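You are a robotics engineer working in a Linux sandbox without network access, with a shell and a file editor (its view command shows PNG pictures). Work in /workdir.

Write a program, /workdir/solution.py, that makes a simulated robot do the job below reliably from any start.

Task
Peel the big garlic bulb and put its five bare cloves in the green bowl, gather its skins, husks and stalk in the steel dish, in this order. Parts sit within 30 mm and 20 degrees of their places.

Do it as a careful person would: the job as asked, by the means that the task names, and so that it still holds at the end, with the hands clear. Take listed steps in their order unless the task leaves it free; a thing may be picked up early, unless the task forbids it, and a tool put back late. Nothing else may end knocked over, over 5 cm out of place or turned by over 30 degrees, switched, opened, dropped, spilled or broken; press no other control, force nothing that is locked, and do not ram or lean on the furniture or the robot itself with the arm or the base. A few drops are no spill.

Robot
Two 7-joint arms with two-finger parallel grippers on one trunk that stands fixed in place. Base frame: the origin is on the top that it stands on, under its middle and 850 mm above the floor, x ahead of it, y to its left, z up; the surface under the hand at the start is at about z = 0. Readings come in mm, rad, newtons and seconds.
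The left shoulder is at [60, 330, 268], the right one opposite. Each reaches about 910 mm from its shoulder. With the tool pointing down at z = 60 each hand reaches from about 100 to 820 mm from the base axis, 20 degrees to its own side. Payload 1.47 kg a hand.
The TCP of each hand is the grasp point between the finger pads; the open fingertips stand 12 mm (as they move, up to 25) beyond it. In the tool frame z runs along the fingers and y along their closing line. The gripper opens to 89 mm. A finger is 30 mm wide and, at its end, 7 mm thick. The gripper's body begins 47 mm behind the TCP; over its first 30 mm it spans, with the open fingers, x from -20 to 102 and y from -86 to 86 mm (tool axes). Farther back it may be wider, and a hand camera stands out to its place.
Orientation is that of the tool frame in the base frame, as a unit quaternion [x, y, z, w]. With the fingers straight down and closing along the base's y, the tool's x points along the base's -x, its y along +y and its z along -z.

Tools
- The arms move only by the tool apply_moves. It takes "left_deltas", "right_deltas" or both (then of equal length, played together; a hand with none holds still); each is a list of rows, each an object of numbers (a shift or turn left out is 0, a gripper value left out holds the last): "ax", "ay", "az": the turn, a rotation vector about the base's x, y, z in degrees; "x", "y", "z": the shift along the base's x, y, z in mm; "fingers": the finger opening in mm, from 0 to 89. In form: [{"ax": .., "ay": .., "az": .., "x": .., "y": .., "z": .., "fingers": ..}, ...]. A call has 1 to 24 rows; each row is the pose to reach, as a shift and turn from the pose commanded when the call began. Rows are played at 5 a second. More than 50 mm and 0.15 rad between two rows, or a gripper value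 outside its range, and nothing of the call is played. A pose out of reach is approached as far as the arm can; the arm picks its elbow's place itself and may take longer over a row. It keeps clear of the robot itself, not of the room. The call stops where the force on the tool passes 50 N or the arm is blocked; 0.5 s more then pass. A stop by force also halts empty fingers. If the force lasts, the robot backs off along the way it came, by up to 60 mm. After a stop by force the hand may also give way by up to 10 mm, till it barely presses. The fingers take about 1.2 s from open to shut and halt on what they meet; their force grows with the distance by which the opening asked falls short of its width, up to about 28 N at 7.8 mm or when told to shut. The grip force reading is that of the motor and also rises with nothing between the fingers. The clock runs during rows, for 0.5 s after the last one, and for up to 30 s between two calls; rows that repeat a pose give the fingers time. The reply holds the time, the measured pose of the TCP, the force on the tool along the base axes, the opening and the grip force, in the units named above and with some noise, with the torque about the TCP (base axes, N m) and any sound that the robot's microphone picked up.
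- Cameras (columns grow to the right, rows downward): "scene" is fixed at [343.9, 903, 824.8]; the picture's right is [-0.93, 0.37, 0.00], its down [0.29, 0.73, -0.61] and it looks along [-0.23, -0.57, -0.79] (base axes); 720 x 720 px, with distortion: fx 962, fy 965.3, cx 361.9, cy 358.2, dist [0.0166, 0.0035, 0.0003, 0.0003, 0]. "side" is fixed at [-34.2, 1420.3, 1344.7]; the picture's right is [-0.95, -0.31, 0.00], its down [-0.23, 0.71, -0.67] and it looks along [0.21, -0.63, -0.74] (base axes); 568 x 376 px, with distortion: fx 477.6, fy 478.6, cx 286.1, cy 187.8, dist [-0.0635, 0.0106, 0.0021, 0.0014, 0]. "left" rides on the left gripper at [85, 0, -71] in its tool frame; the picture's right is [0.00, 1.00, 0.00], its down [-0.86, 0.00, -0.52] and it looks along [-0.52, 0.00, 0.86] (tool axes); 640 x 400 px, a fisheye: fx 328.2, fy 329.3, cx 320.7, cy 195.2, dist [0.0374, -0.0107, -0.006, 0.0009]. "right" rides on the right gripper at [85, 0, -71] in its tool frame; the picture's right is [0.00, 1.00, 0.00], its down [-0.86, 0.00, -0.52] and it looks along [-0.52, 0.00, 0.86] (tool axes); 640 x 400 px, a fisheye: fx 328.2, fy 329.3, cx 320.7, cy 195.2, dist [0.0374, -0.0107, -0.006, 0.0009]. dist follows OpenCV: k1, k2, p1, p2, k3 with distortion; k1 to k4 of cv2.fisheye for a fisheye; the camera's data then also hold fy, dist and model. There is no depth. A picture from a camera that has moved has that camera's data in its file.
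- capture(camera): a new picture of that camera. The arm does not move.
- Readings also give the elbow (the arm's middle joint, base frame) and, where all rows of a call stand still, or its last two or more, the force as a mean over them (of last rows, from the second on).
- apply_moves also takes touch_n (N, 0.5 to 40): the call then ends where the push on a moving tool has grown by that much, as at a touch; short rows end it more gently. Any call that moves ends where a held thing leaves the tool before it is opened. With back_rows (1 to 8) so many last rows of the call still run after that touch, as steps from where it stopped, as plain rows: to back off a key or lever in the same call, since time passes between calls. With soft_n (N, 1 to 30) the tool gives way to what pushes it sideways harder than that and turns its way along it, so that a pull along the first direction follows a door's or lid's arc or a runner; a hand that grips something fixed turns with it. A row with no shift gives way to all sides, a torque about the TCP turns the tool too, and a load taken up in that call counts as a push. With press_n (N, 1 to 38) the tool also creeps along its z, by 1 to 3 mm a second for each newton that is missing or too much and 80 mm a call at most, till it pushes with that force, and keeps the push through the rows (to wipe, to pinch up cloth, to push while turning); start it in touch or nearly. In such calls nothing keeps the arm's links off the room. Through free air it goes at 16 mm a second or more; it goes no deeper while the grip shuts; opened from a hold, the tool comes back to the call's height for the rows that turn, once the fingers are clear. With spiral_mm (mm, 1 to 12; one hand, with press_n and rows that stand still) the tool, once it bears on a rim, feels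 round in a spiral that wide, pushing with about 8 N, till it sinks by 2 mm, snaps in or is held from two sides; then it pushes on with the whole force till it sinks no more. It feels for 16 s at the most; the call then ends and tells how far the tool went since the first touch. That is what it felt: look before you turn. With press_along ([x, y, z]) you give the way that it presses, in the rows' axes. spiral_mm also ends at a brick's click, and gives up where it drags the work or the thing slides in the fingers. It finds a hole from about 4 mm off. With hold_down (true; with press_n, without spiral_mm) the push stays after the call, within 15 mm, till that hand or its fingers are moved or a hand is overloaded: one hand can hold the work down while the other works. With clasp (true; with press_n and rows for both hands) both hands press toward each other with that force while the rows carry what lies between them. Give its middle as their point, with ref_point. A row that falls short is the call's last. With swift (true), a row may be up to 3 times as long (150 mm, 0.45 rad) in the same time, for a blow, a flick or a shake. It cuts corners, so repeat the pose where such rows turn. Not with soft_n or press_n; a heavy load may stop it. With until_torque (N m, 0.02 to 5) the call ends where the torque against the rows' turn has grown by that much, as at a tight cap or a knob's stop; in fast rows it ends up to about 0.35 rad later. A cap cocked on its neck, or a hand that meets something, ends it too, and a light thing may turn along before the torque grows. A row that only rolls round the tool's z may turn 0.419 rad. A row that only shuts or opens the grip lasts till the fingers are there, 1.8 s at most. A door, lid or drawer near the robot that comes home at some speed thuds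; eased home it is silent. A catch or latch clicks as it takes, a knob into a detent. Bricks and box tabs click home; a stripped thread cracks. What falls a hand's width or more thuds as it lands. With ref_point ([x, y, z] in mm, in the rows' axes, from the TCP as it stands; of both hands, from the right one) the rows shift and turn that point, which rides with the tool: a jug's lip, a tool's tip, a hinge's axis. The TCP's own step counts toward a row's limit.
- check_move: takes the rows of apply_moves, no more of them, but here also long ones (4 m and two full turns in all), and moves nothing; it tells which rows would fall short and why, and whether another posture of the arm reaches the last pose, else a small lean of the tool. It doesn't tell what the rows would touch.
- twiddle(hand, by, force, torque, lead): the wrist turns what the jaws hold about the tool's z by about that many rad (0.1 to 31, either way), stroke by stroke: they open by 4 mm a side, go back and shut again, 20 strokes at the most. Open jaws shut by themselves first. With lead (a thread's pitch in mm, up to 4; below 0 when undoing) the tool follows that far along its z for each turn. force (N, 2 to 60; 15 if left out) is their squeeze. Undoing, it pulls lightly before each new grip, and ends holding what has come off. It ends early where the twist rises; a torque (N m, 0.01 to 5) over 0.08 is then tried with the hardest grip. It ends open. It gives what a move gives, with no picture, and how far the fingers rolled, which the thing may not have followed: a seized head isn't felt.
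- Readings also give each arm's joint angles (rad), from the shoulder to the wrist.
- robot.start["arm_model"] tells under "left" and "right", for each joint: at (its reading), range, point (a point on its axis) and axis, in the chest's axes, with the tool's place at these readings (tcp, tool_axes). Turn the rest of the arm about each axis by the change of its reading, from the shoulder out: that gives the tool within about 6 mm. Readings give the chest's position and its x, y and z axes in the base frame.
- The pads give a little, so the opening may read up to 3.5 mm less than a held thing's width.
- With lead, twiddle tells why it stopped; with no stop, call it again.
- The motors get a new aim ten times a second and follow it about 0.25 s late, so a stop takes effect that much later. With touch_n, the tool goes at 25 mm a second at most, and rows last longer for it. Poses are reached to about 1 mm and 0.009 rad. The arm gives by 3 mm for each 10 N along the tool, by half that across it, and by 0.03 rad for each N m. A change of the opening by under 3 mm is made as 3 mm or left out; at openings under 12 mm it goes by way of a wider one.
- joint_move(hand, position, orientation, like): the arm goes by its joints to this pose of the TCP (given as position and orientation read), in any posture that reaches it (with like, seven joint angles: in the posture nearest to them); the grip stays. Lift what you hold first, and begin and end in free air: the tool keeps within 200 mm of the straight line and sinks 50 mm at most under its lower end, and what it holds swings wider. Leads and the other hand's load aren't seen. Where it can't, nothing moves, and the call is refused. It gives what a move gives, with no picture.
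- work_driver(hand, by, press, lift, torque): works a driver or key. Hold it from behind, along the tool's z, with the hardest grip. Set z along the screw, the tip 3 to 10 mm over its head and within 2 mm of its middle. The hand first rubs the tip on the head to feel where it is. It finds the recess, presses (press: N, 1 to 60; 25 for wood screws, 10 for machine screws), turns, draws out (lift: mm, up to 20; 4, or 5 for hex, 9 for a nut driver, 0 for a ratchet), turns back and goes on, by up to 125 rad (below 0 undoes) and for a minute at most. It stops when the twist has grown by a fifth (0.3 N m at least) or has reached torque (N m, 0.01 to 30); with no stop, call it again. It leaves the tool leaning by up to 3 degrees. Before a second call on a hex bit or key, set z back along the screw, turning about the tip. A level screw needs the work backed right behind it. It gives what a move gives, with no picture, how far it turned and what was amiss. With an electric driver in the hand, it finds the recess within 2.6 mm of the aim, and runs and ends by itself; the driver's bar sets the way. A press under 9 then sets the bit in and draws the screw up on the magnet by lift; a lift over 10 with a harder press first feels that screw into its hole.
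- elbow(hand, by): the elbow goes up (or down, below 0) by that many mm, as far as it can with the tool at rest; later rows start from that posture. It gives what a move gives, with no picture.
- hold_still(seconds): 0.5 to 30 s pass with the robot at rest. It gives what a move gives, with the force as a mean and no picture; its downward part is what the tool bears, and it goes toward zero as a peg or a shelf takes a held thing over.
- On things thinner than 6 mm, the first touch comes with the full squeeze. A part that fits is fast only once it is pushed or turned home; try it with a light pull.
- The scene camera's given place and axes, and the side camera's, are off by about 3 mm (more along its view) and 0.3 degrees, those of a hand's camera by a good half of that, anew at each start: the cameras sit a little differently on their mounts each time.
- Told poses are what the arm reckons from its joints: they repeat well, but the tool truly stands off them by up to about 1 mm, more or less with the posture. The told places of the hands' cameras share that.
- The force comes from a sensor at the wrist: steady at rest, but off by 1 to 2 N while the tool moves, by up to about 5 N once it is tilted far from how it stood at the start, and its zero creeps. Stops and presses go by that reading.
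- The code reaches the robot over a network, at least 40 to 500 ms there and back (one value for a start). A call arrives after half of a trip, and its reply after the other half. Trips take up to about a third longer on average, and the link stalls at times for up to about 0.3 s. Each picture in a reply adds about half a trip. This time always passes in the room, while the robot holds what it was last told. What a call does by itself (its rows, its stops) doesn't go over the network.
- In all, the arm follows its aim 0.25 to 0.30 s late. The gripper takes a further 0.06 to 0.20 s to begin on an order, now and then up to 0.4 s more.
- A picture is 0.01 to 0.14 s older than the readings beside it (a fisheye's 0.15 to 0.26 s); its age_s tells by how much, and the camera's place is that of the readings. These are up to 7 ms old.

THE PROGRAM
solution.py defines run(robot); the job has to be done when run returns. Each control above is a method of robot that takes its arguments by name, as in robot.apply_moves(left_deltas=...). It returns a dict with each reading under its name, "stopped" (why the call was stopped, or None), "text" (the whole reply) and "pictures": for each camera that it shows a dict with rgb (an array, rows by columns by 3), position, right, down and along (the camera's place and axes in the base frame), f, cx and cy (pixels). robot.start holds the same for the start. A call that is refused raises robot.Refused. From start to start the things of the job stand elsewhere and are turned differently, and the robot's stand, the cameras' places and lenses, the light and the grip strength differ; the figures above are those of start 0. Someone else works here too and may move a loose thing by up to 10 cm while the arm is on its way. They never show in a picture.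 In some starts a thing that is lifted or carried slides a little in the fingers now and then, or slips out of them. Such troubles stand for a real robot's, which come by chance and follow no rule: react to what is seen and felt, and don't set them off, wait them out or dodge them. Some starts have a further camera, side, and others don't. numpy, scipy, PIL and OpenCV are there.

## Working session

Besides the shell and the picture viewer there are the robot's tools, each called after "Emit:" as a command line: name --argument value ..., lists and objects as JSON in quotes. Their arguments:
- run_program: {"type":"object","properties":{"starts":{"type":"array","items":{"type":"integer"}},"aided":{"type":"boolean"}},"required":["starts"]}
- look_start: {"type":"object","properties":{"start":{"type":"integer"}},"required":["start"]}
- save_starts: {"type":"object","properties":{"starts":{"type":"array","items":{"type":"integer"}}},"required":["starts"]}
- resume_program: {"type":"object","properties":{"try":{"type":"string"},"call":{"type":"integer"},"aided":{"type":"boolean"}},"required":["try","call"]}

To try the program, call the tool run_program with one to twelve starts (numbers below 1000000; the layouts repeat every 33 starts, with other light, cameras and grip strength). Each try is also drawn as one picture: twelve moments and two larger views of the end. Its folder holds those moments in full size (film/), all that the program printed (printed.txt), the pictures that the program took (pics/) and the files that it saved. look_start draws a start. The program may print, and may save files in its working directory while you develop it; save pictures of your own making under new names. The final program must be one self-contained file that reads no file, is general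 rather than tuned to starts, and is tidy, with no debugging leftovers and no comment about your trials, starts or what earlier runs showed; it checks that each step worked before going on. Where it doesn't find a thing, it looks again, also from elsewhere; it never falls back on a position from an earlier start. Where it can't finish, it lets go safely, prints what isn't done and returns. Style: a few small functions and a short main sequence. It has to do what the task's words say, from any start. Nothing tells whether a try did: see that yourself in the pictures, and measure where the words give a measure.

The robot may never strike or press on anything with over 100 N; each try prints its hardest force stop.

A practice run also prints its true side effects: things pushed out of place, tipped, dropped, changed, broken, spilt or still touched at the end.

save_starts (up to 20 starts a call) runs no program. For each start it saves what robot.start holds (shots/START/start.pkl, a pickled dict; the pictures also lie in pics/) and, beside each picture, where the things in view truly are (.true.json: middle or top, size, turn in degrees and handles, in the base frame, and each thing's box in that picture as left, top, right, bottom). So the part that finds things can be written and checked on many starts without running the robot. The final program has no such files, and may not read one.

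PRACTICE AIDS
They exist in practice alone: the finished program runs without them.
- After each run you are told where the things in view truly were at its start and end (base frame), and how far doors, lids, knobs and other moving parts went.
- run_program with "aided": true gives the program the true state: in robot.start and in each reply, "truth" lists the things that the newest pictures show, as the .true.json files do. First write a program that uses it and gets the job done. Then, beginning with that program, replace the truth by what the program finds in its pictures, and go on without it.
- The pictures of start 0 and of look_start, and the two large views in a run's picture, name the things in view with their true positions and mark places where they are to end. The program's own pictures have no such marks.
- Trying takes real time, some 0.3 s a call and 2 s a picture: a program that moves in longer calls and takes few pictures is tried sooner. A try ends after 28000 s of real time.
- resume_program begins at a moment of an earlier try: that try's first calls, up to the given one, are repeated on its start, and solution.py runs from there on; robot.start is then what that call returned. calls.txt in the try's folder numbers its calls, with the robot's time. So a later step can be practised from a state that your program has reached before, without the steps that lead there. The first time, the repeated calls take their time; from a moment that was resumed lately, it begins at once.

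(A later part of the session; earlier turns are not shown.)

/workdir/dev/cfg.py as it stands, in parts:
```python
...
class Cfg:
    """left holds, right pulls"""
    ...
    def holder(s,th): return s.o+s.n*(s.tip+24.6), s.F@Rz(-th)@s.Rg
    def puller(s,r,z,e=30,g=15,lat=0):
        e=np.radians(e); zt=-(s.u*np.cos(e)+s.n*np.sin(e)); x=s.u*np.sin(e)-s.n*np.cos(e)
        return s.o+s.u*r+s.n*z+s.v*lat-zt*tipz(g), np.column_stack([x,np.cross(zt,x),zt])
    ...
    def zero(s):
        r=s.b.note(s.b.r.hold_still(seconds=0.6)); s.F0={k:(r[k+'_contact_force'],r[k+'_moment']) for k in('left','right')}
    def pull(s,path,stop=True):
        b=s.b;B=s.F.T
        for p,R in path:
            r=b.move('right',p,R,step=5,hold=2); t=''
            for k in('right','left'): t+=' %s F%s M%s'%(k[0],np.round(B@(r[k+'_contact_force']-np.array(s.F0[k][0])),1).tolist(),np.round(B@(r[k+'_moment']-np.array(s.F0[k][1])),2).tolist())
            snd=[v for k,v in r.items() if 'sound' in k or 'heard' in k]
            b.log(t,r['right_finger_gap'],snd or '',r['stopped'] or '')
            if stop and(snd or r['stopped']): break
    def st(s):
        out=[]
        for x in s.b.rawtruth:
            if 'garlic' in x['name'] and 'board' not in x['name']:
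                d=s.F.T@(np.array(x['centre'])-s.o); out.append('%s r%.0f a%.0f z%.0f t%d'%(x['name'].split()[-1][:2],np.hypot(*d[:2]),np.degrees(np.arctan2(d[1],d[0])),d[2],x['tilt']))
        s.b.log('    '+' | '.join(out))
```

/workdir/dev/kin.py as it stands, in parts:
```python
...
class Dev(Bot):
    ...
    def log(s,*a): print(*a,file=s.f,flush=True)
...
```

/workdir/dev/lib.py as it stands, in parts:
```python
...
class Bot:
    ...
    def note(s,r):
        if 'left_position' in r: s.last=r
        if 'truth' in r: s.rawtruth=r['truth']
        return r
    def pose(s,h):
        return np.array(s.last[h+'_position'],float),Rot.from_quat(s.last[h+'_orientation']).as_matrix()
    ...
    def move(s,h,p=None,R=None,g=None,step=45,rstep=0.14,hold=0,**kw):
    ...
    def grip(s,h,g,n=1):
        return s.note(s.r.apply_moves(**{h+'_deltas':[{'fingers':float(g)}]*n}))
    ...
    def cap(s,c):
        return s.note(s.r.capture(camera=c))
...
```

```bash
cd /workdir; ls runs/016_start9/pics; cat shots/9/pics/*scene.true.json | head -c 3000; python3 dev/mont.py runs/016_start9/pics/*right.png -c 3 -z 0.8
```

```text
000_left.json
000_left.png
000_right.json
000_right.png
000_scene.json
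000_scene.png
000_side.json
000_side.png
013_right.json
013_right.png
017_right.json
017_right.png
020_right.json
020_right.png
024_right.json
024_right.png
027_right.json
027_right.png
031_right.json
031_right.png
035_right.json
035_right.png
037_right.json
037_right.png
{"time_s": 0.0, "things": [{"name": "bowl", "centre": [217.0, -211.0, 34.0], "size": [152.0, 150.0, 68.0], "yaw": -115.0, "tilt": 0, "foot_top_z": [0.0, 68.0], "box": [432, 469, 564, 564]}, {"name": "steel dish", "centre": [254.0, 211.0, 30.0], "size": [200.0, 170.0, 60.0], "yaw": 60.0, "tilt": 0, "foot_top_z": [0.0, 60.0], "box": [223, 288, 354, 414]}, {"name": "purple garlic husk", "centre": [239.0, -25.0, 38.0], "size": [22.0, 29.0, 52.0], "yaw": -78.0, "tilt": 0, "foot_top_z": [12.0, 64.0], "box": [384, 424, 394, 442]}, {"name": "purple garlic husk", "centre": [245.0, -8.0, 38.0], "size": [30.0, 20.0, 52.0], "yaw": -78.0, "tilt": 0, "foot_top_z": [12.0, 64.0], "box": [384, 416, 392, 435]}, {"name": "purple garlic husk", "centre": [233.0, 6.0, 38.0], "size": [22.0, 29.0, 52.0], "yaw": -78.0, "tilt": 0, "foot_top_z": [12.0, 64.0], "box": [370, 416, 377, 436]}, {"name": "purple garlic husk", "centre": [212.0, -2.0, 38.0], "size": [25.0, 25.0, 52.0], "yaw": -78.0, "tilt": 0, "foot_top_z": [12.0, 64.0], "box": [368, 425, 377, 458]}, {"name": "purple garlic husk", "centre": [217.0, -27.0, 38.0], "size": [25.0, 25.0, 52.0], "yaw": -78.0, "tilt": 0, "foot_top_z": [12.0, 64.0], "box": [376, 433, 386, 444]}, {"name": "big garlic skin", "centre": [232.0, -27.0, 32.0], "size": [31.0, 58.0, 44.0], "yaw": -78.0, "tilt": 0, "foot_top_z": [10.0, 54.0], "box": [368, 429, 403, 462]}, {"name": "big garlic skin", "centre": [226.0, 4.0, 32.0], "size": [31.0, 58.0, 44.0], "yaw": -78.0, "tilt": 0, "foot_top_z": [10.0, 54.0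], "box": [359, 416, 388, 459]}, {"name": "big garlic stalk", "centre": [229.0, -11.0, 52.0], "size": [18.0, 18.0, 88.0], "yaw": -78.0, "tilt": 0, "foot_top_z": [8.0, 96.0], "box": [377, 406, 385, 438]}, {"name": "little garlic board", "centre": [229.0, -11.0, 4.0], "size": [110.0, 110.0, 8.0], "yaw": -78.0, "tilt": 0, "foot_top_z": [0.0, 8.0], "box": [330, 412, 430, 496]}]}
```

View /workdir/out/m.png

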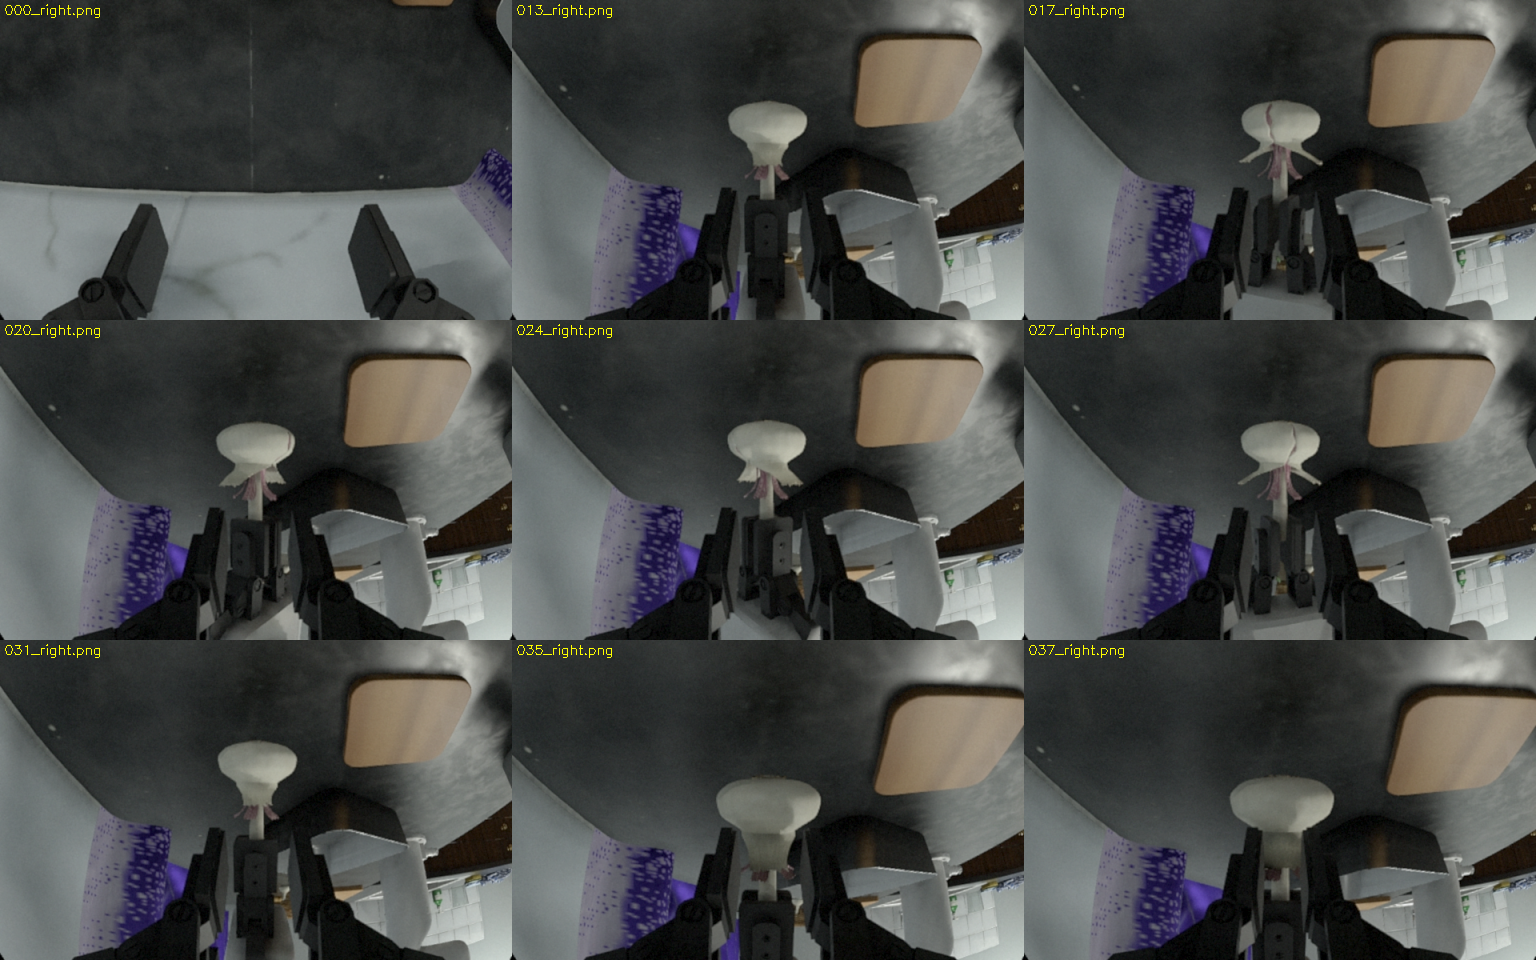

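```bash
cd /workdir; cat > dev/e10.py <<'E'
def run(robot):
    b=Dev(robot); C=Cfg(b)
    b.cmd['left']=C.holder(0); b.cmd['right']=C.puller(23,47)
    C.F0={'right':([0.7,0.8,-1.5],[0,0.09,0.03]),'left':([0.2,0.4,-0.2],[-0.01,0.03,-0.02])}
    b.log('radial')
    C.pull([C.puller(23+1.5*i,47+0.5*i) for i in range(1,9)],stop=False); b.cap('right'); C.st()
    C.pull([C.puller(35+5*i,51) for i in range(1,5)],stop=False); b.cap('right'); C.st()
    b.cap('scene'); b.cap('side')
E
cat dev/lib.py dev/kin.py dev/cfg.py dev/e10.py > solution.py
```

```text
(no output)
```

Emit:
resume_program --try "runs/016_start9" --call 29 --aided true

```text
start 9: the program ran to its end; ended at 64 s after 16 calls; force stops 0; side effects: big garlic is still touched; big skin is still touched; picture: runs/017_start9/film.png
truly, at the start (base frame, mm): bowl middle [217.0, -211.0, 34.0], turned -115.0 degrees; steel dish middle [254.0, 211.0, 30.0], turned 60.0 degrees; purple garlic husk middle [239.0, -25.0, 38.0], turned -78.0 degrees; purple garlic husk middle [245.0, -8.0, 38.0], turned -78.0 degrees; purple garlic husk middle [233.0, 6.0, 38.0], turned -78.0 degrees; purple garlic husk middle [212.0, -2.0, 38.0], turned -78.0 degrees; purple garlic husk middle [217.0, -27.0, 38.0], turned -78.0 degrees; big garlic skin middle [232.0, -27.0, 32.0], turned -78.0 degrees; big garlic skin middle [226.0, 4.0, 32.0], turned -78.0 degrees; big garlic stalk middle [229.0, -11.0, 52.0], turned -78.0 degrees; little garlic board middle [229.0, -11.0, 4.0], turned -78.0 degrees
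truly, at the end (base frame, mm): bowl middle [217.0, -211.0, 34.0], turned -115.0 degrees; big garlic clove middle [375.0, 0.0, 46.0], turned -90.0 degrees; steel dish middle [254.0, 211.0, 30.0], turned 60.0 degrees; purple garlic husk middle [366.0, -33.0, 82.0], turned -90.0 degrees; purple garlic husk middle [413.0, -7.0, 6.0], turned -94.0 degrees; purple garlic husk middle [367.0, 20.0, 48.0], turned -90.0 degrees; purple garlic husk middle [345.0, 17.0, 49.0], turned -90.0 degrees; purple garlic husk middle [345.0, -4.0, 64.0], turned -92.0 degrees; big garlic skin middle [359.0, -36.0, 76.0], turned -91.0 degrees; big garlic skin middle [362.0, 33.0, 14.0], turned -97.0 degrees; big garlic stalk middle [360.0, 13.0, 68.0], turned -90.0 degrees; little garlic board middle [229.0, -11.0, 4.0], turned -78.0 degrees
```

```bash
cd /workdir; D=$(ls -d runs/* | tail -1); echo $D; cat $D/log.txt; ls $D/pics; python3 dev/mont.py $(ls $D/pics/*right.png | tail -2) -c 2 -z 1.2
```

```text
runs/017_start9
radial
 r F[-0.1, 0.2, -0.0] M[-0.01, 0.01, 0.02] l F[-0.2, 0.1, -0.1] M[-0.02, -0.03, 0.0] 19.1  
 r F[-0.4, 0.2, -0.1] M[-0.02, 0.0, 0.03] l F[-0.0, 0.0, -0.2] M[0.01, 0.0, -0.0] 19.1  
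 r F[-3.5, 0.4, -0.1] M[-0.04, 0.04, -0.05] l F[3.0, -0.9, -0.2] M[0.1, -0.2, 0.01] 19.1 ['snap'] 
 r F[0.0, -0.1, 0.0] M[0.0, 0.0, 0.0] l F[0.1, -0.4, 0.3] M[0.06, 0.0, 0.0] 19.1 ['pop, pop, pop'] 
 r F[-0.2, -0.3, -0.2] M[0.01, -0.04, -0.0] l F[0.0, -0.2, 0.4] M[0.08, -0.02, -0.0] 19.1  
 r F[-0.5, -0.2, -1.0] M[0.03, -0.06, -0.02] l F[0.2, -0.4, 1.0] M[0.04, -0.04, -0.0] 19.1  
 r F[0.1, -0.3, -0.5] M[0.02, 0.02, -0.01] l F[0.6, -0.2, 0.8] M[0.04, -0.03, -0.0] 19.1  
 r F[-0.1, -0.2, -1.4] M[0.02, -0.02, -0.0] l F[0.5, -0.1, 1.6] M[0.03, -0.06, 0.01] 19.1  
    hu r28 a12 z41 t30 | hu r55 a104 z-11 t103 | hu r17 a156 z39 t30 | hu r19 a-129 z39 t30 | hu r20 a-48 z39 t31 | sk r27 a-2 z36 t30 | sk r44 a177 z16 t85 | st r1 a0 z53 t30
 r F[-0.0, -0.1, -0.2] M[0.01, 0.04, -0.0] l F[0.7, -0.3, 0.4] M[0.04, 0.0, -0.0] 19.1 ['pop'] 
 r F[0.2, -0.1, -0.3] M[0.01, 0.05, -0.0] l F[0.5, -0.3, 0.3] M[0.05, 0.01, -0.01] 19.1  
 r F[-0.2, 0.0, -0.3] M[-0.0, 0.03, 0.01] l F[0.6, -0.3, 0.4] M[0.05, 0.04, -0.01] 19.1  
 r F[-0.3, 0.0, -0.1] M[0.0, -0.02, 0.0] l F[0.2, -0.1, -0.0] M[0.03, -0.01, -0.01] 19.1  
    hu r47 a7 z42 t31 | hu r55 a104 z-11 t103 | hu r17 a156 z39 t30 | hu r20 a-130 z38 t30 | hu r20 a-49 z40 t35 | sk r47 a-1 z36 t31 | sk r44 a177 z16 t84 | st r0 a0 z52 t30
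048_right.json
048_right.png
054_right.json
054_right.png
055_scene.json
055_scene.png
056_side.json
056_side.png
```

View /workdir/out/m.png

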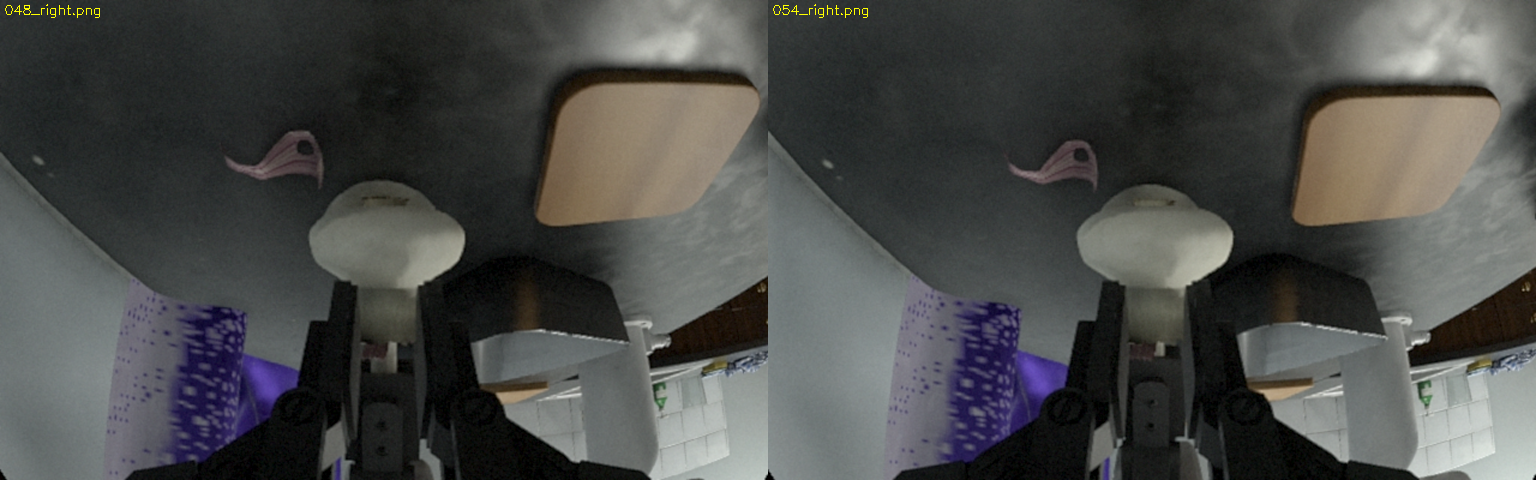

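```bash
cd /workdir; python3 dev/mont.py runs/016_start9/pics/035_right.png runs/016_start9/pics/037_right.png runs/016_start9/pics/017_right.png runs/016_start9/pics/027_right.png -p 360,0,62 -m 48 -s 600 -c 2
```

```text
(no output)
```

View /workdir/out/m.png

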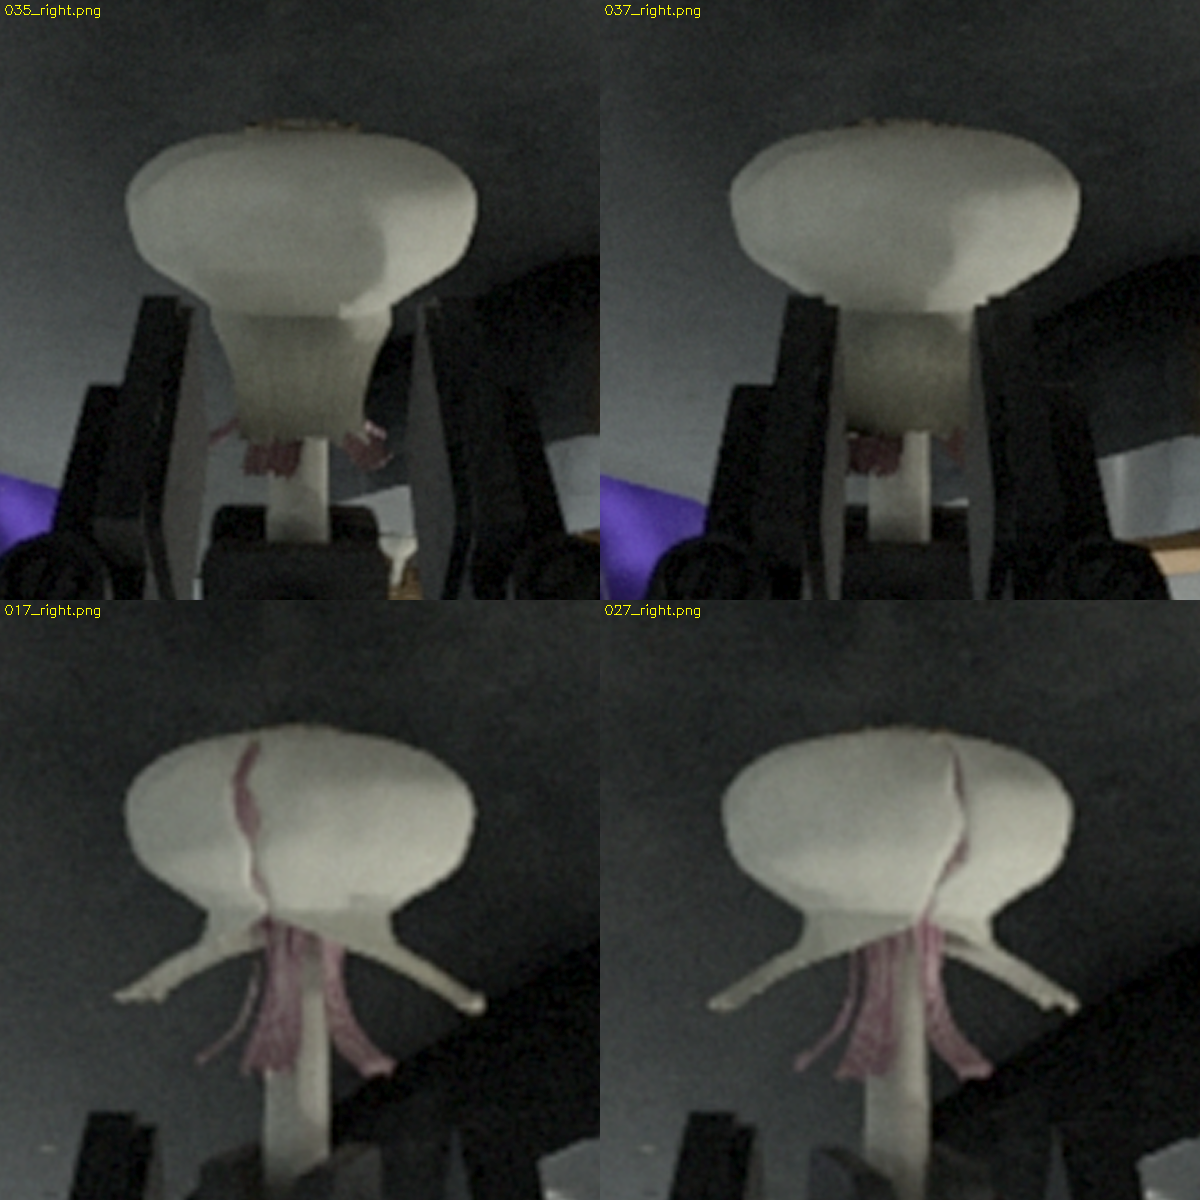

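```bash
cd /workdir; cat >> dev/cfg.py <<'E'
def path(b,h,poses,**kw):
    p0,R0=b.cmd[h]; rows=[]
    for q in poses:
        p,R=q[:2]; row=dict(zip(('x','y','z','ax','ay','az'),map(float,np.r_[p-p0,np.degrees(Rot.from_matrix(R@R0.T).as_rotvec())])))
        if len(q)>2: row['fingers']=float(q[2])
        rows.append(row)
    r=b.note(b.r.apply_moves(**{h+'_deltas':rows},**kw)); b.cmd[h]=b.pose(h) if r['stopped'] else tuple(poses[-1][:2])
    return r
def snd(r): return [v for k,v in r.items() if 'sound' in k or 'heard' in k]
E
cat > dev/e10.py <<'E'
def run(robot):
    b=Dev(robot); C=Cfg(b)
    b.cmd['left']=C.holder(0); b.cmd['right']=C.puller(23,47)
    b.move('right',*C.puller(25.5,49),step=5,hold=1); C.zero()
    b.grip('right',23); C.pull([b.cmd['right']])
    r=b.grip('right',0); b.log('grip',snd(r)); C.pull([b.cmd['right']]); b.cap('right'); C.st()
    for i in range(1,12):
        C.pull([C.puller(25.5,49+0.5*i)])
        if snd(b.last): break
    z=49+0.5*i
    b.cap('right'); C.st()
    C.pull([C.puller(25.5+4*i,z) for i in range(1,7)],stop=False); b.cap('right'); C.st()
E
cat dev/lib.py dev/kin.py dev/cfg.py dev/e10.py > solution.py
```

```text
(no output)
```

Emit:
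resume_program --try "runs/016_start9" --call 27 --aided true

```text
start 9: the program ran to its end; ended at 65 s after 18 calls; force stops 0; side effects: big garlic is still touched; big skin is still touched; picture: runs/018_start9/film.png
truly, at the start (base frame, mm): bowl middle [217.0, -211.0, 34.0], turned -115.0 degrees; steel dish middle [254.0, 211.0, 30.0], turned 60.0 degrees; purple garlic husk middle [239.0, -25.0, 38.0], turned -78.0 degrees; purple garlic husk middle [245.0, -8.0, 38.0], turned -78.0 degrees; purple garlic husk middle [233.0, 6.0, 38.0], turned -78.0 degrees; purple garlic husk middle [212.0, -2.0, 38.0], turned -78.0 degrees; purple garlic husk middle [217.0, -27.0, 38.0], turned -78.0 degrees; big garlic skin middle [232.0, -27.0, 32.0], turned -78.0 degrees; big garlic skin middle [226.0, 4.0, 32.0], turned -78.0 degrees; big garlic stalk middle [229.0, -11.0, 52.0], turned -78.0 degrees; little garlic board middle [229.0, -11.0, 4.0], turned -78.0 degrees
truly, at the end (base frame, mm): bowl middle [217.0, -211.0, 34.0], turned -115.0 degrees; steel dish middle [254.0, 211.0, 30.0], turned 60.0 degrees; purple garlic husk middle [367.0, -8.0, 64.0], turned -91.0 degrees; purple garlic husk middle [376.0, 5.0, 56.0], turned -93.0 degrees; purple garlic husk middle [367.0, 20.0, 48.0], turned -91.0 degrees; purple garlic husk middle [345.0, 17.0, 49.0], turned -91.0 degrees; purple garlic husk middle [345.0, -5.0, 62.0], turned -91.0 degrees; big garlic skin middle [359.0, -32.0, 72.0], turned -91.0 degrees; big garlic skin middle [360.0, 16.0, 43.0], turned -91.0 degrees; big garlic stalk middle [360.0, 13.0, 68.0], turned -91.0 degrees; little garlic board middle [229.0, -11.0, 4.0], turned -78.0 degrees
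```

```bash
cd /workdir; D=$(ls -d runs/* | tail -1); echo $D; cat $D/log.txt
```

```text
runs/018_start9
 r F[0.2, -0.1, -0.0] M[0.0, 0.02, 0.0] l F[0.0, -0.3, 0.1] M[0.04, 0.01, 0.0] 23.1  
grip []
 r F[0.1, 0.4, 0.0] M[-0.01, 0.02, -0.0] l F[-0.0, -0.9, 0.1] M[0.05, -0.01, -0.02] 18.9  
    hu r18 a23 z38 t30 | hu r16 a86 z38 t30 | hu r17 a155 z38 t30 | hu r20 a-130 z38 t30 | hu r20 a-48 z38 t30 | sk r16 a0 z32 t30 | sk r15 a180 z31 t30 | st r0 a0 z52 t30
 r F[0.3, 0.5, 0.1] M[-0.01, 0.03, -0.0] l F[-0.2, -1.0, -0.1] M[0.06, -0.02, -0.01] 18.9  
 r F[0.1, 0.6, -0.1] M[-0.02, -0.02, -0.01] l F[0.4, -1.1, 1.3] M[0.03, -0.07, -0.02] 18.9  
 r F[0.3, 1.0, -0.5] M[0.0, -0.02, -0.07] l F[0.1, -1.5, 0.9] M[-0.03, -0.01, -0.01] 18.9 ['pop'] 
    hu r17 a20 z38 t30 | hu r16 a89 z39 t30 | hu r17 a155 z38 t30 | hu r20 a-130 z38 t30 | hu r20 a-49 z38 t30 | sk r17 a-3 z33 t31 | sk r15 a180 z32 t30 | st r0 a0 z52 t30
 r F[-2.9, 0.6, -0.0] M[-0.0, 0.15, -0.02] l F[2.6, -0.7, -0.8] M[-0.03, -0.22, -0.01] 18.9 ['pop'] 
 r F[0.1, 0.1, -0.2] M[-0.02, 0.04, 0.02] l F[0.4, -0.1, -0.2] M[0.0, 0.06, 0.0] 18.9 ['snap'] 
 r F[-0.2, 0.0, -0.3] M[-0.01, 0.03, -0.0] l F[-0.0, -0.3, -0.1] M[0.03, 0.0, -0.01] 18.9  
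 r F[0.0, 0.3, 0.0] M[-0.03, 0.01, 0.04] l F[0.0, -0.4, 0.0] M[0.04, 0.0, -0.0] 18.9  
 r F[-0.2, 0.1, 0.0] M[-0.02, -0.01, 0.02] l F[-0.1, -0.3, -0.3] M[0.04, -0.01, 0.0] 18.9  
 r F[0.1, 0.4, -0.1] M[-0.03, 0.02, 0.06] l F[-0.1, -0.3, -0.3] M[0.03, 0.0, -0.01] 18.9  
    hu r18 a23 z38 t30 | hu r16 a86 z38 t30 | hu r17 a156 z39 t30 | hu r20 a-130 z38 t30 | hu r20 a-49 z38 t30 | sk r41 a-1 z33 t30 | sk r15 a180 z32 t30 | st r0 a0 z52 t30
```

```bash
cd /workdir; cat runs/018_start9/calls.txt | sed -n 26,45p | tr '\n' ';'; cat > dev/e10.py <<'E'
def run(robot):
    b=Dev(robot); C=Cfg(b)
    b.cmd['left']=C.holder(0); b.cmd['right']=C.puller(25.5,50.5)
    C.F0={'right':([0.7,0.8,-1.5],[0,0.09,0.03]),'left':([0.2,0.4,-0.2],[-0.01,0.03,-0.02])}
    C.pull([C.puller(25.5+1.5*i,50.5-1.0*min(i,3)) for i in range(1,12)],stop=False); b.cap('right'); C.st()
E
cat dev/lib.py dev/kin.py dev/cfg.py dev/e10.py > solution.py
```

```text
26 41.5 s hold_still;27 43.7 s apply_moves;28 44.9 s apply_moves;29 46.2 s hold_still;30 47.4 s apply_moves;31 48.8 s apply_moves;32 50.1 s apply_moves;33 51.5 s apply_moves;34 51.7 s capture;35 53.2 s apply_moves;36 54.6 s apply_moves;37 56.0 s apply_moves;38 56.2 s capture;39 57.8 s apply_moves;40 59.1 s apply_moves;41 60.5 s apply_moves;42 61.9 s apply_moves;43 63.2 s apply_moves;44 64.6 s apply_moves;45 64.8 s capture;
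```

Emit:
resume_program --try "runs/018_start9" --call 38 --aided true

```text
start 9: the program ran to its end; ended at 72 s after 12 calls; force stops 0; side effects: big garlic is still touched; big skin is still touched; picture: runs/019_start9/film.png
truly, at the start (base frame, mm): bowl middle [217.0, -211.0, 34.0], turned -115.0 degrees; steel dish middle [254.0, 211.0, 30.0], turned 60.0 degrees; purple garlic husk middle [239.0, -25.0, 38.0], turned -78.0 degrees; purple garlic husk middle [245.0, -8.0, 38.0], turned -78.0 degrees; purple garlic husk middle [233.0, 6.0, 38.0], turned -78.0 degrees; purple garlic husk middle [212.0, -2.0, 38.0], turned -78.0 degrees; purple garlic husk middle [217.0, -27.0, 38.0], turned -78.0 degrees; big garlic skin middle [232.0, -27.0, 32.0], turned -78.0 degrees; big garlic skin middle [226.0, 4.0, 32.0], turned -78.0 degrees; big garlic stalk middle [229.0, -11.0, 52.0], turned -78.0 degrees; little garlic board middle [229.0, -11.0, 4.0], turned -78.0 degrees
truly, at the end (base frame, mm): bowl middle [217.0, -211.0, 34.0], turned -115.0 degrees; big garlic clove middle [375.0, 0.0, 45.0], turned -90.0 degrees; steel dish middle [254.0, 211.0, 30.0], turned 60.0 degrees; purple garlic husk middle [367.0, -23.0, 71.0], turned -90.0 degrees; purple garlic husk middle [376.0, 5.0, 55.0], turned -91.0 degrees; purple garlic husk middle [367.0, 19.0, 48.0], turned -90.0 degrees; purple garlic husk middle [345.0, 17.0, 49.0], turned -90.0 degrees; purple garlic husk middle [345.0, -5.0, 62.0], turned -90.0 degrees; big garlic skin middle [360.0, -26.0, 66.0], turned -90.0 degrees; big garlic skin middle [360.0, 16.0, 42.0], turned -90.0 degrees; big garlic stalk middle [360.0, 13.0, 68.0], turned -90.0 degrees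; little garlic board middle [229.0, -11.0, 4.0], turned -78.0 degrees
```

```bash
cd /workdir; D=$(ls -d runs/* | tail -1); echo $D; cat $D/log.txt
```

```text
runs/019_start9
 r F[-1.9, 0.4, 0.7] M[0.02, 0.1, -0.03] l F[1.6, -0.4, -1.4] M[-0.05, -0.08, -0.01] 18.9  
 r F[-2.8, 0.5, 1.6] M[0.02, 0.14, -0.04] l F[3.1, -0.5, -2.2] M[-0.05, -0.04, -0.02] 18.9  
 r F[-3.6, 0.1, 2.8] M[0.0, 0.15, -0.01] l F[3.5, -0.3, -3.7] M[0.01, -0.08, 0.0] 18.9 ['snap'] 
 r F[-4.6, 0.3, 2.8] M[0.0, 0.15, 0.01] l F[4.3, -0.8, -3.2] M[0.08, -0.17, -0.0] 18.9 ['pop'] 
 r F[-0.6, 0.0, -0.0] M[0.0, -0.03, 0.0] l F[0.2, -0.2, -0.5] M[0.04, 0.02, -0.01] 18.9 ['pop, snap'] 
 r F[-0.2, 0.3, -0.1] M[-0.02, 0.02, 0.05] l F[0.6, -0.1, -0.4] M[0.02, 0.07, -0.01] 18.9  
 r F[-0.2, 0.3, -0.3] M[-0.02, 0.03, 0.05] l F[0.2, -0.1, -0.2] M[0.02, 0.02, -0.01] 18.9  
 r F[-0.4, 0.0, -0.0] M[-0.0, -0.02, 0.01] l F[0.3, 0.0, -0.4] M[0.0, 0.03, -0.01] 18.9  
 r F[-0.2, -0.3, 0.0] M[0.02, -0.02, -0.04] l F[0.4, -0.3, -0.0] M[0.05, 0.05, -0.01] 18.9  
 r F[-0.3, -0.1, 0.1] M[0.01, -0.02, -0.0] l F[0.2, -0.1, -0.6] M[0.02, 0.02, -0.01] 18.9  
 r F[-0.3, 0.1, -0.1] M[-0.01, 0.0, 0.03] l F[0.4, -0.3, -0.6] M[0.04, 0.05, -0.01] 18.9  
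    hu r34 a12 z37 t29 | hu r17 a155 z38 t30 | hu r20 a-130 z38 t30 | hu r20 a-49 z38 t30 | sk r33 a0 z31 t29 | sk r15 a180 z31 t30 | st r0 a0 z52 t30
```

```bash
cd /workdir; cat > dev/e10.py <<'E'
def run(robot):
    b=Dev(robot); C=Cfg(b)
    b.cmd['left']=C.holder(0); b.cmd['right']=C.puller(25.5,50.5)
    C.F0={'right':([0.7,0.8,-1.5],[0,0.09,0.03]),'left':([0.2,0.4,-0.2],[-0.01,0.03,-0.02])}
    for i in range(0,14):
        b.log('z',50.5+0.5*i); C.pull([C.puller(26.7,50.5+0.5*i)],stop=False)
        if i%4==0: b.cap('right'); C.st()
    b.cap('right'); C.st()
E
cat dev/lib.py dev/kin.py dev/cfg.py dev/e10.py > solution.py
```

```text
(no output)
```

Emit:
resume_program --try "runs/018_start9" --call 38 --aided true

```text
start 9: the program ran to its end; ended at 78 s after 19 calls; force stops 0; side effects: big garlic is still touched; big skin is still touched; picture: runs/020_start9/film.png
truly, at the start (base frame, mm): bowl middle [217.0, -211.0, 34.0], turned -115.0 degrees; steel dish middle [254.0, 211.0, 30.0], turned 60.0 degrees; purple garlic husk middle [239.0, -25.0, 38.0], turned -78.0 degrees; purple garlic husk middle [245.0, -8.0, 38.0], turned -78.0 degrees; purple garlic husk middle [233.0, 6.0, 38.0], turned -78.0 degrees; purple garlic husk middle [212.0, -2.0, 38.0], turned -78.0 degrees; purple garlic husk middle [217.0, -27.0, 38.0], turned -78.0 degrees; big garlic skin middle [232.0, -27.0, 32.0], turned -78.0 degrees; big garlic skin middle [226.0, 4.0, 32.0], turned -78.0 degrees; big garlic stalk middle [229.0, -11.0, 52.0], turned -78.0 degrees; little garlic board middle [229.0, -11.0, 4.0], turned -78.0 degrees
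truly, at the end (base frame, mm): bowl middle [217.0, -211.0, 34.0], turned -115.0 degrees; steel dish middle [254.0, 211.0, 30.0], turned 60.0 degrees; purple garlic husk middle [366.0, -7.0, 66.0], turned -86.0 degrees; purple garlic husk middle [377.0, 7.0, 58.0], turned -92.0 degrees; purple garlic husk middle [367.0, 20.0, 49.0], turned -90.0 degrees; purple garlic husk middle [345.0, 18.0, 50.0], turned -90.0 degrees; purple garlic husk middle [344.0, -3.0, 66.0], turned -97.0 degrees; big garlic skin middle [359.0, -11.0, 64.0], turned -91.0 degrees; big garlic skin middle [360.0, 31.0, 14.0], turned -88.0 degrees; big garlic stalk middle [360.0, 14.0, 69.0], turned -90.0 degrees; little garlic board middle [229.0, -11.0, 4.0], turned -78.0 degrees
```

```bash
cd /workdir; D=$(ls -d runs/* | tail -1); echo $D; cat $D/log.txt | tr '\n' ' ' | sed 's/z 5/\nz 5/g'
```

```text
runs/020_start9

z 50.5  r F[-1.5, 0.6, -0.8] M[0.02, 0.08, -0.05] l F[1.5, -0.9, -0.2] M[-0.04, -0.09, -0.01] 18.9 ['pop']      hu r18 a19 z38 t30 | hu r16 a86 z38 t31 | hu r17 a155 z38 t30 | hu r19 a-127 z38 t30 | hu r21 a-47 z39 t30 | sk r18 a-3 z33 t30 | sk r15 a180 z32 t30 | st r1 a0 z52 t30 
z 51.0  r F[-1.2, 0.3, -0.6] M[0.02, 0.05, -0.05] l F[1.2, -0.6, -0.5] M[-0.01, -0.03, -0.0] 18.9   
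z 51.5  r F[-1.1, 0.3, -1.5] M[0.01, 0.01, -0.05] l F[1.5, -0.6, 0.6] M[-0.02, -0.02, -0.01] 18.9   
z 52.0  r F[-1.3, 0.3, -2.3] M[0.01, -0.01, -0.06] l F[1.6, -1.0, 1.6] M[0.03, -0.04, -0.01] 18.9   
z 52.5  r F[-1.2, 0.7, -3.0] M[0.06, -0.05, -0.06] l F[1.4, -0.8, 2.2] M[-0.1, -0.03, -0.01] 18.9 ['pop']      hu r19 a19 z39 t28 | hu r16 a87 z39 t32 | hu r16 a154 z39 t30 | hu r19 a-129 z39 t30 | hu r20 a-48 z39 t31 | sk r18 a-3 z34 t31 | sk r15 a180 z32 t30 | st r1 a0 z53 t30 
z 53.0  r F[-1.1, 0.7, -3.1] M[0.06, -0.06, -0.06] l F[1.1, -0.9, 2.5] M[-0.08, -0.05, -0.01] 18.9   
z 53.5  r F[-0.6, 1.0, -3.0] M[0.03, -0.1, -0.04] l F[0.9, -1.3, 2.5] M[-0.04, 0.02, -0.01] 18.9 ['pop, pop, pop']  
z 54.0  r F[-0.7, 1.0, -2.7] M[0.06, -0.11, -0.04] l F[0.7, -1.1, 2.4] M[-0.08, 0.02, -0.01] 18.9   
z 54.5  r F[0.5, 1.0, -3.7] M[0.04, -0.14, -0.05] l F[-0.1, -1.2, 3.2] M[-0.05, 0.09, -0.01] 18.9       hu r17 a17 z40 t36 | hu r16 a85 z40 t31 | hu r17 a159 z39 t30 | hu r19 a-129 z39 t30 | hu r21 a-50 z41 t34 | sk r19 a-3 z36 t32 | sk r42 a180 z15 t85 | st r1 a0 z53 t30 
z 55.0  r F[0.5, 0.6, -3.3] M[0.05, -0.14, -0.05] l F[-0.6, -1.0, 2.8] M[-0.03, 0.03, -0.01] 18.9   
z 55.5  r F[0.5, 1.0, -3.9] M[0.05, -0.15, -0.07] l F[-0.3, -1.4, 3.2] M[-0.05, 0.07, -0.01] 18.9   
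z 56.0  r F[1.0, 0.9, -3.6] M[0.03, -0.14, -0.04] l F[-0.8, -1.3, 3.1] M[-0.0, 0.08, -0.01] 18.9   
z 56.5  r F[0.1, 1.2, -4.2] M[0.04, -0.14, -0.03] l F[-0.0, -1.5, 3.9] M[-0.03, -0.02, -0.02] 18.9       hu r17 a17 z41 t38 | hu r16 a88 z41 t32 | hu r17 a155 z39 t30 | hu r19 a-129 z39 t30 | hu r21 a-49 z42 t37 | sk r19 a-3 z37 t35 | sk r42 a180 z15 t85 | st r1 a0 z53 t30 
z 57.0  r F[0.6, 0.5, -4.3] M[0.06, -0.12, -0.08] l F[-0.4, -1.2, 3.7] M[-0.02, 0.04, -0.01] 18.9       hu r18 a20 z41 t39 | hu r17 a89 z41 t32 | hu r17 a155 z39 t30 | hu r20 a-131 z39 t30 | hu r21 a-51 z43 t38 | sk r19 a-3 z37 t35 | sk r42 a180 z15 t85 | st r0 a180 z54 t30 
```

```bash
cd /workdir; cat > dev/e10.py <<'E'
def run(robot):
    b=Dev(robot); C=Cfg(b)
    b.cmd['left']=C.holder(0); b.cmd['right']=C.puller(25.5,49)
    C.F0={'right':([0.7,0.8,-1.5],[0,0.09,0.03]),'left':([0.2,0.4,-0.2],[-0.01,0.03,-0.02])}
    b.cap('left')
    for r,z in[(0,1),(0,1.5),(1.5,1.5),(3,1.5),(4.5,1.5),(6,1.5),(8,1.5),(12,1.5)]:
        b.log(r,z); C.pull([C.puller(25.5+r,49+z)],stop=False); b.cap('left'); b.cap('right')
    C.st()
E
cat dev/lib.py dev/kin.py dev/cfg.py dev/e10.py > solution.py
```

```text
(no output)
```

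Emit:
resume_program --try "runs/018_start9" --call 34 --aided true

```text
start 9: the program ran to its end; ended at 69 s after 25 calls; force stops 0; side effects: big garlic is still touched; big skin is still touched; picture: runs/021_start9/film.png
truly, at the start (base frame, mm): bowl middle [217.0, -211.0, 34.0], turned -115.0 degrees; steel dish middle [254.0, 211.0, 30.0], turned 60.0 degrees; purple garlic husk middle [239.0, -25.0, 38.0], turned -78.0 degrees; purple garlic husk middle [245.0, -8.0, 38.0], turned -78.0 degrees; purple garlic husk middle [233.0, 6.0, 38.0], turned -78.0 degrees; purple garlic husk middle [212.0, -2.0, 38.0], turned -78.0 degrees; purple garlic husk middle [217.0, -27.0, 38.0], turned -78.0 degrees; big garlic skin middle [232.0, -27.0, 32.0], turned -78.0 degrees; big garlic skin middle [226.0, 4.0, 32.0], turned -78.0 degrees; big garlic stalk middle [229.0, -11.0, 52.0], turned -78.0 degrees; little garlic board middle [229.0, -11.0, 4.0], turned -78.0 degrees
truly, at the end (base frame, mm): bowl middle [217.0, -211.0, 34.0], turned -115.0 degrees; steel dish middle [254.0, 211.0, 30.0], turned 60.0 degrees; purple garlic husk middle [366.0, -8.0, 64.0], turned -90.0 degrees; purple garlic husk middle [377.0, 6.0, 57.0], turned -90.0 degrees; purple garlic husk middle [367.0, 19.0, 48.0], turned -90.0 degrees; purple garlic husk middle [345.0, 17.0, 49.0], turned -90.0 degrees; purple garlic husk middle [345.0, -5.0, 62.0], turned -90.0 degrees; big garlic skin middle [359.0, -21.0, 66.0], turned -91.0 degrees; big garlic skin middle [363.0, 30.0, 14.0], turned -88.0 degrees; big garlic stalk middle [360.0, 13.0, 68.0], turned -90.0 degrees; little garlic board middle [229.0, -11.0, 4.0], turned -78.0 degrees
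```

```bash
cd /workdir; D=$(ls -d runs/* | tail -1); echo $D; cat $D/log.txt | paste - - ;  python3 dev/mont.py $(ls $D/pics/*left.png | tail -9) -p 360,0,55 -m 48 -s 480 -c 3
```

```text
runs/021_start9
0 1	 r F[-0.1, 0.8, 0.0] M[0.01, -0.04, -0.02] l F[-0.1, -1.0, -0.3] M[0.01, 0.02, -0.0] 18.9 ['pop, pop, pop'] 
0 1.5	 r F[-0.1, 0.8, -0.0] M[0.01, -0.04, -0.0] l F[-0.1, -0.9, -0.0] M[-0.0, 0.03, -0.01] 18.9  
1.5 1.5	 r F[-1.4, 0.6, -0.0] M[0.02, 0.02, -0.04] l F[1.2, -1.0, -0.2] M[0.01, -0.06, -0.0] 18.9 ['snap'] 
3 1.5	 r F[-2.5, 0.6, -0.1] M[0.01, 0.09, -0.0] l F[2.7, -0.8, -0.5] M[0.01, -0.1, -0.0] 18.9  
4.5 1.5	 r F[-3.6, 0.3, 0.1] M[0.03, 0.1, -0.04] l F[3.9, -0.9, -0.5] M[0.03, -0.21, -0.01] 18.9 ['pop'] 
6 1.5	 r F[0.1, 0.0, 0.3] M[-0.01, -0.02, 0.01] l F[0.2, -0.1, -0.6] M[0.01, 0.04, 0.0] 18.9  
8 1.5	 r F[-0.1, 0.2, 0.2] M[-0.01, -0.03, 0.02] l F[0.2, 0.0, -0.6] M[0.01, 0.04, -0.0] 18.9  
12 1.5	 r F[-0.1, 0.2, -0.3] M[-0.02, 0.05, 0.03] l F[0.1, -0.1, -0.5] M[0.01, 0.02, 0.0] 18.9  
    hu r17 a20 z38 t31 | hu r17 a87 z39 t31 | hu r17 a155 z38 t30 | hu r20 a-130 z38 t30 | hu r20 a-49 z38 t31 | sk r29 a-2 z34 t30 | sk r42 a176 z14 t84 | st r0 a0 z52 t31	
```

View /workdir/out/m.png

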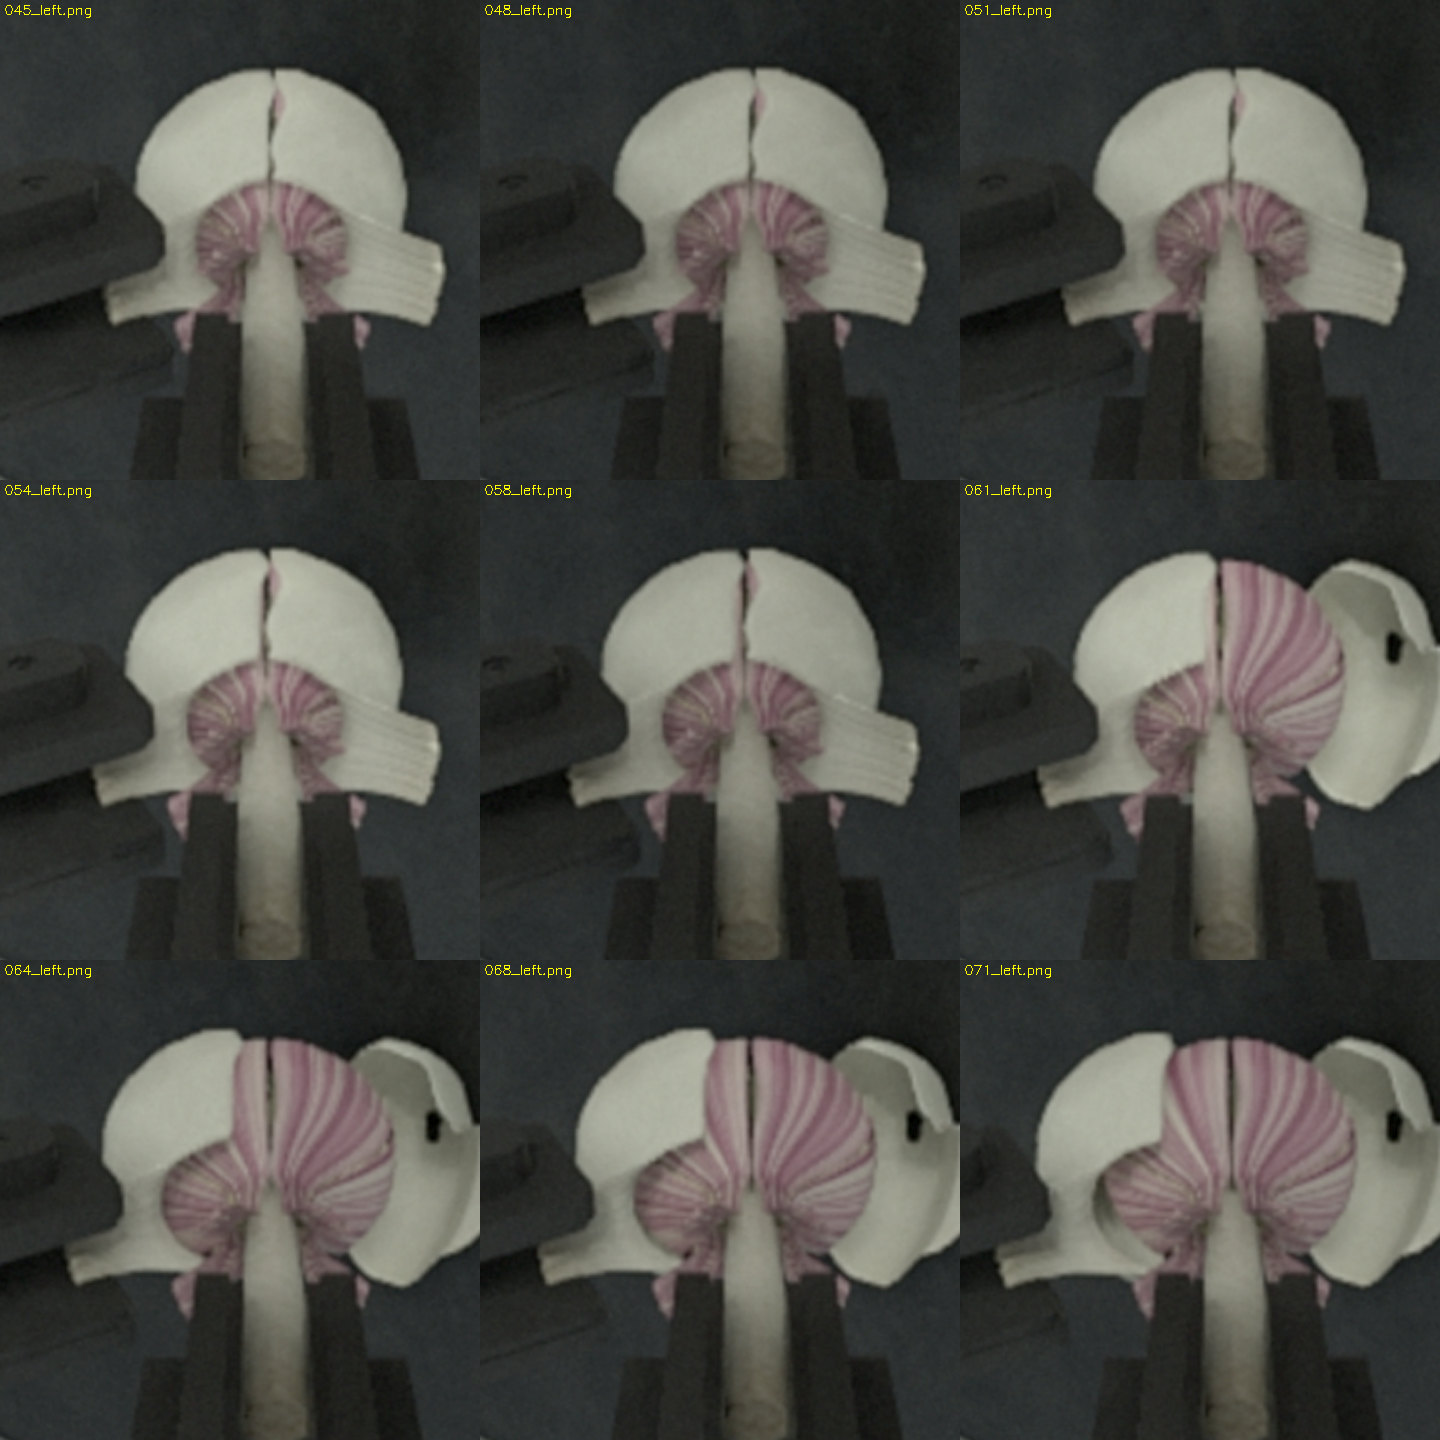

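```bash
cd /workdir; cat > dev/e10.py <<'E'
def run(robot):
    b=Dev(robot); C=Cfg(b)
    b.cmd['left']=C.holder(0); b.cmd['right']=C.puller(25.5,49)
    C.F0={'right':([0.7,0.8,-1.5],[0,0.09,0.03]),'left':([0.2,0.4,-0.2],[-0.01,0.03,-0.02])}
    a=np.radians(ANG)
    for d in[1,2,3,4,5,6,7,8,10]:
        b.log(d); C.pull([C.puller(25.5+d*np.cos(a),49+d*np.sin(a))],stop=False); b.cap('left')
    b.move('right',*C.puller(50,49+10*np.sin(a)),step=5,hold=2);b.log(snd(b.last));b.cap('left');b.cap('right')
    C.st()
E
(cat dev/lib.py dev/kin.py dev/cfg.py dev/e10.py; echo ANG=30) > solution.py
```

```text
(no output)
```

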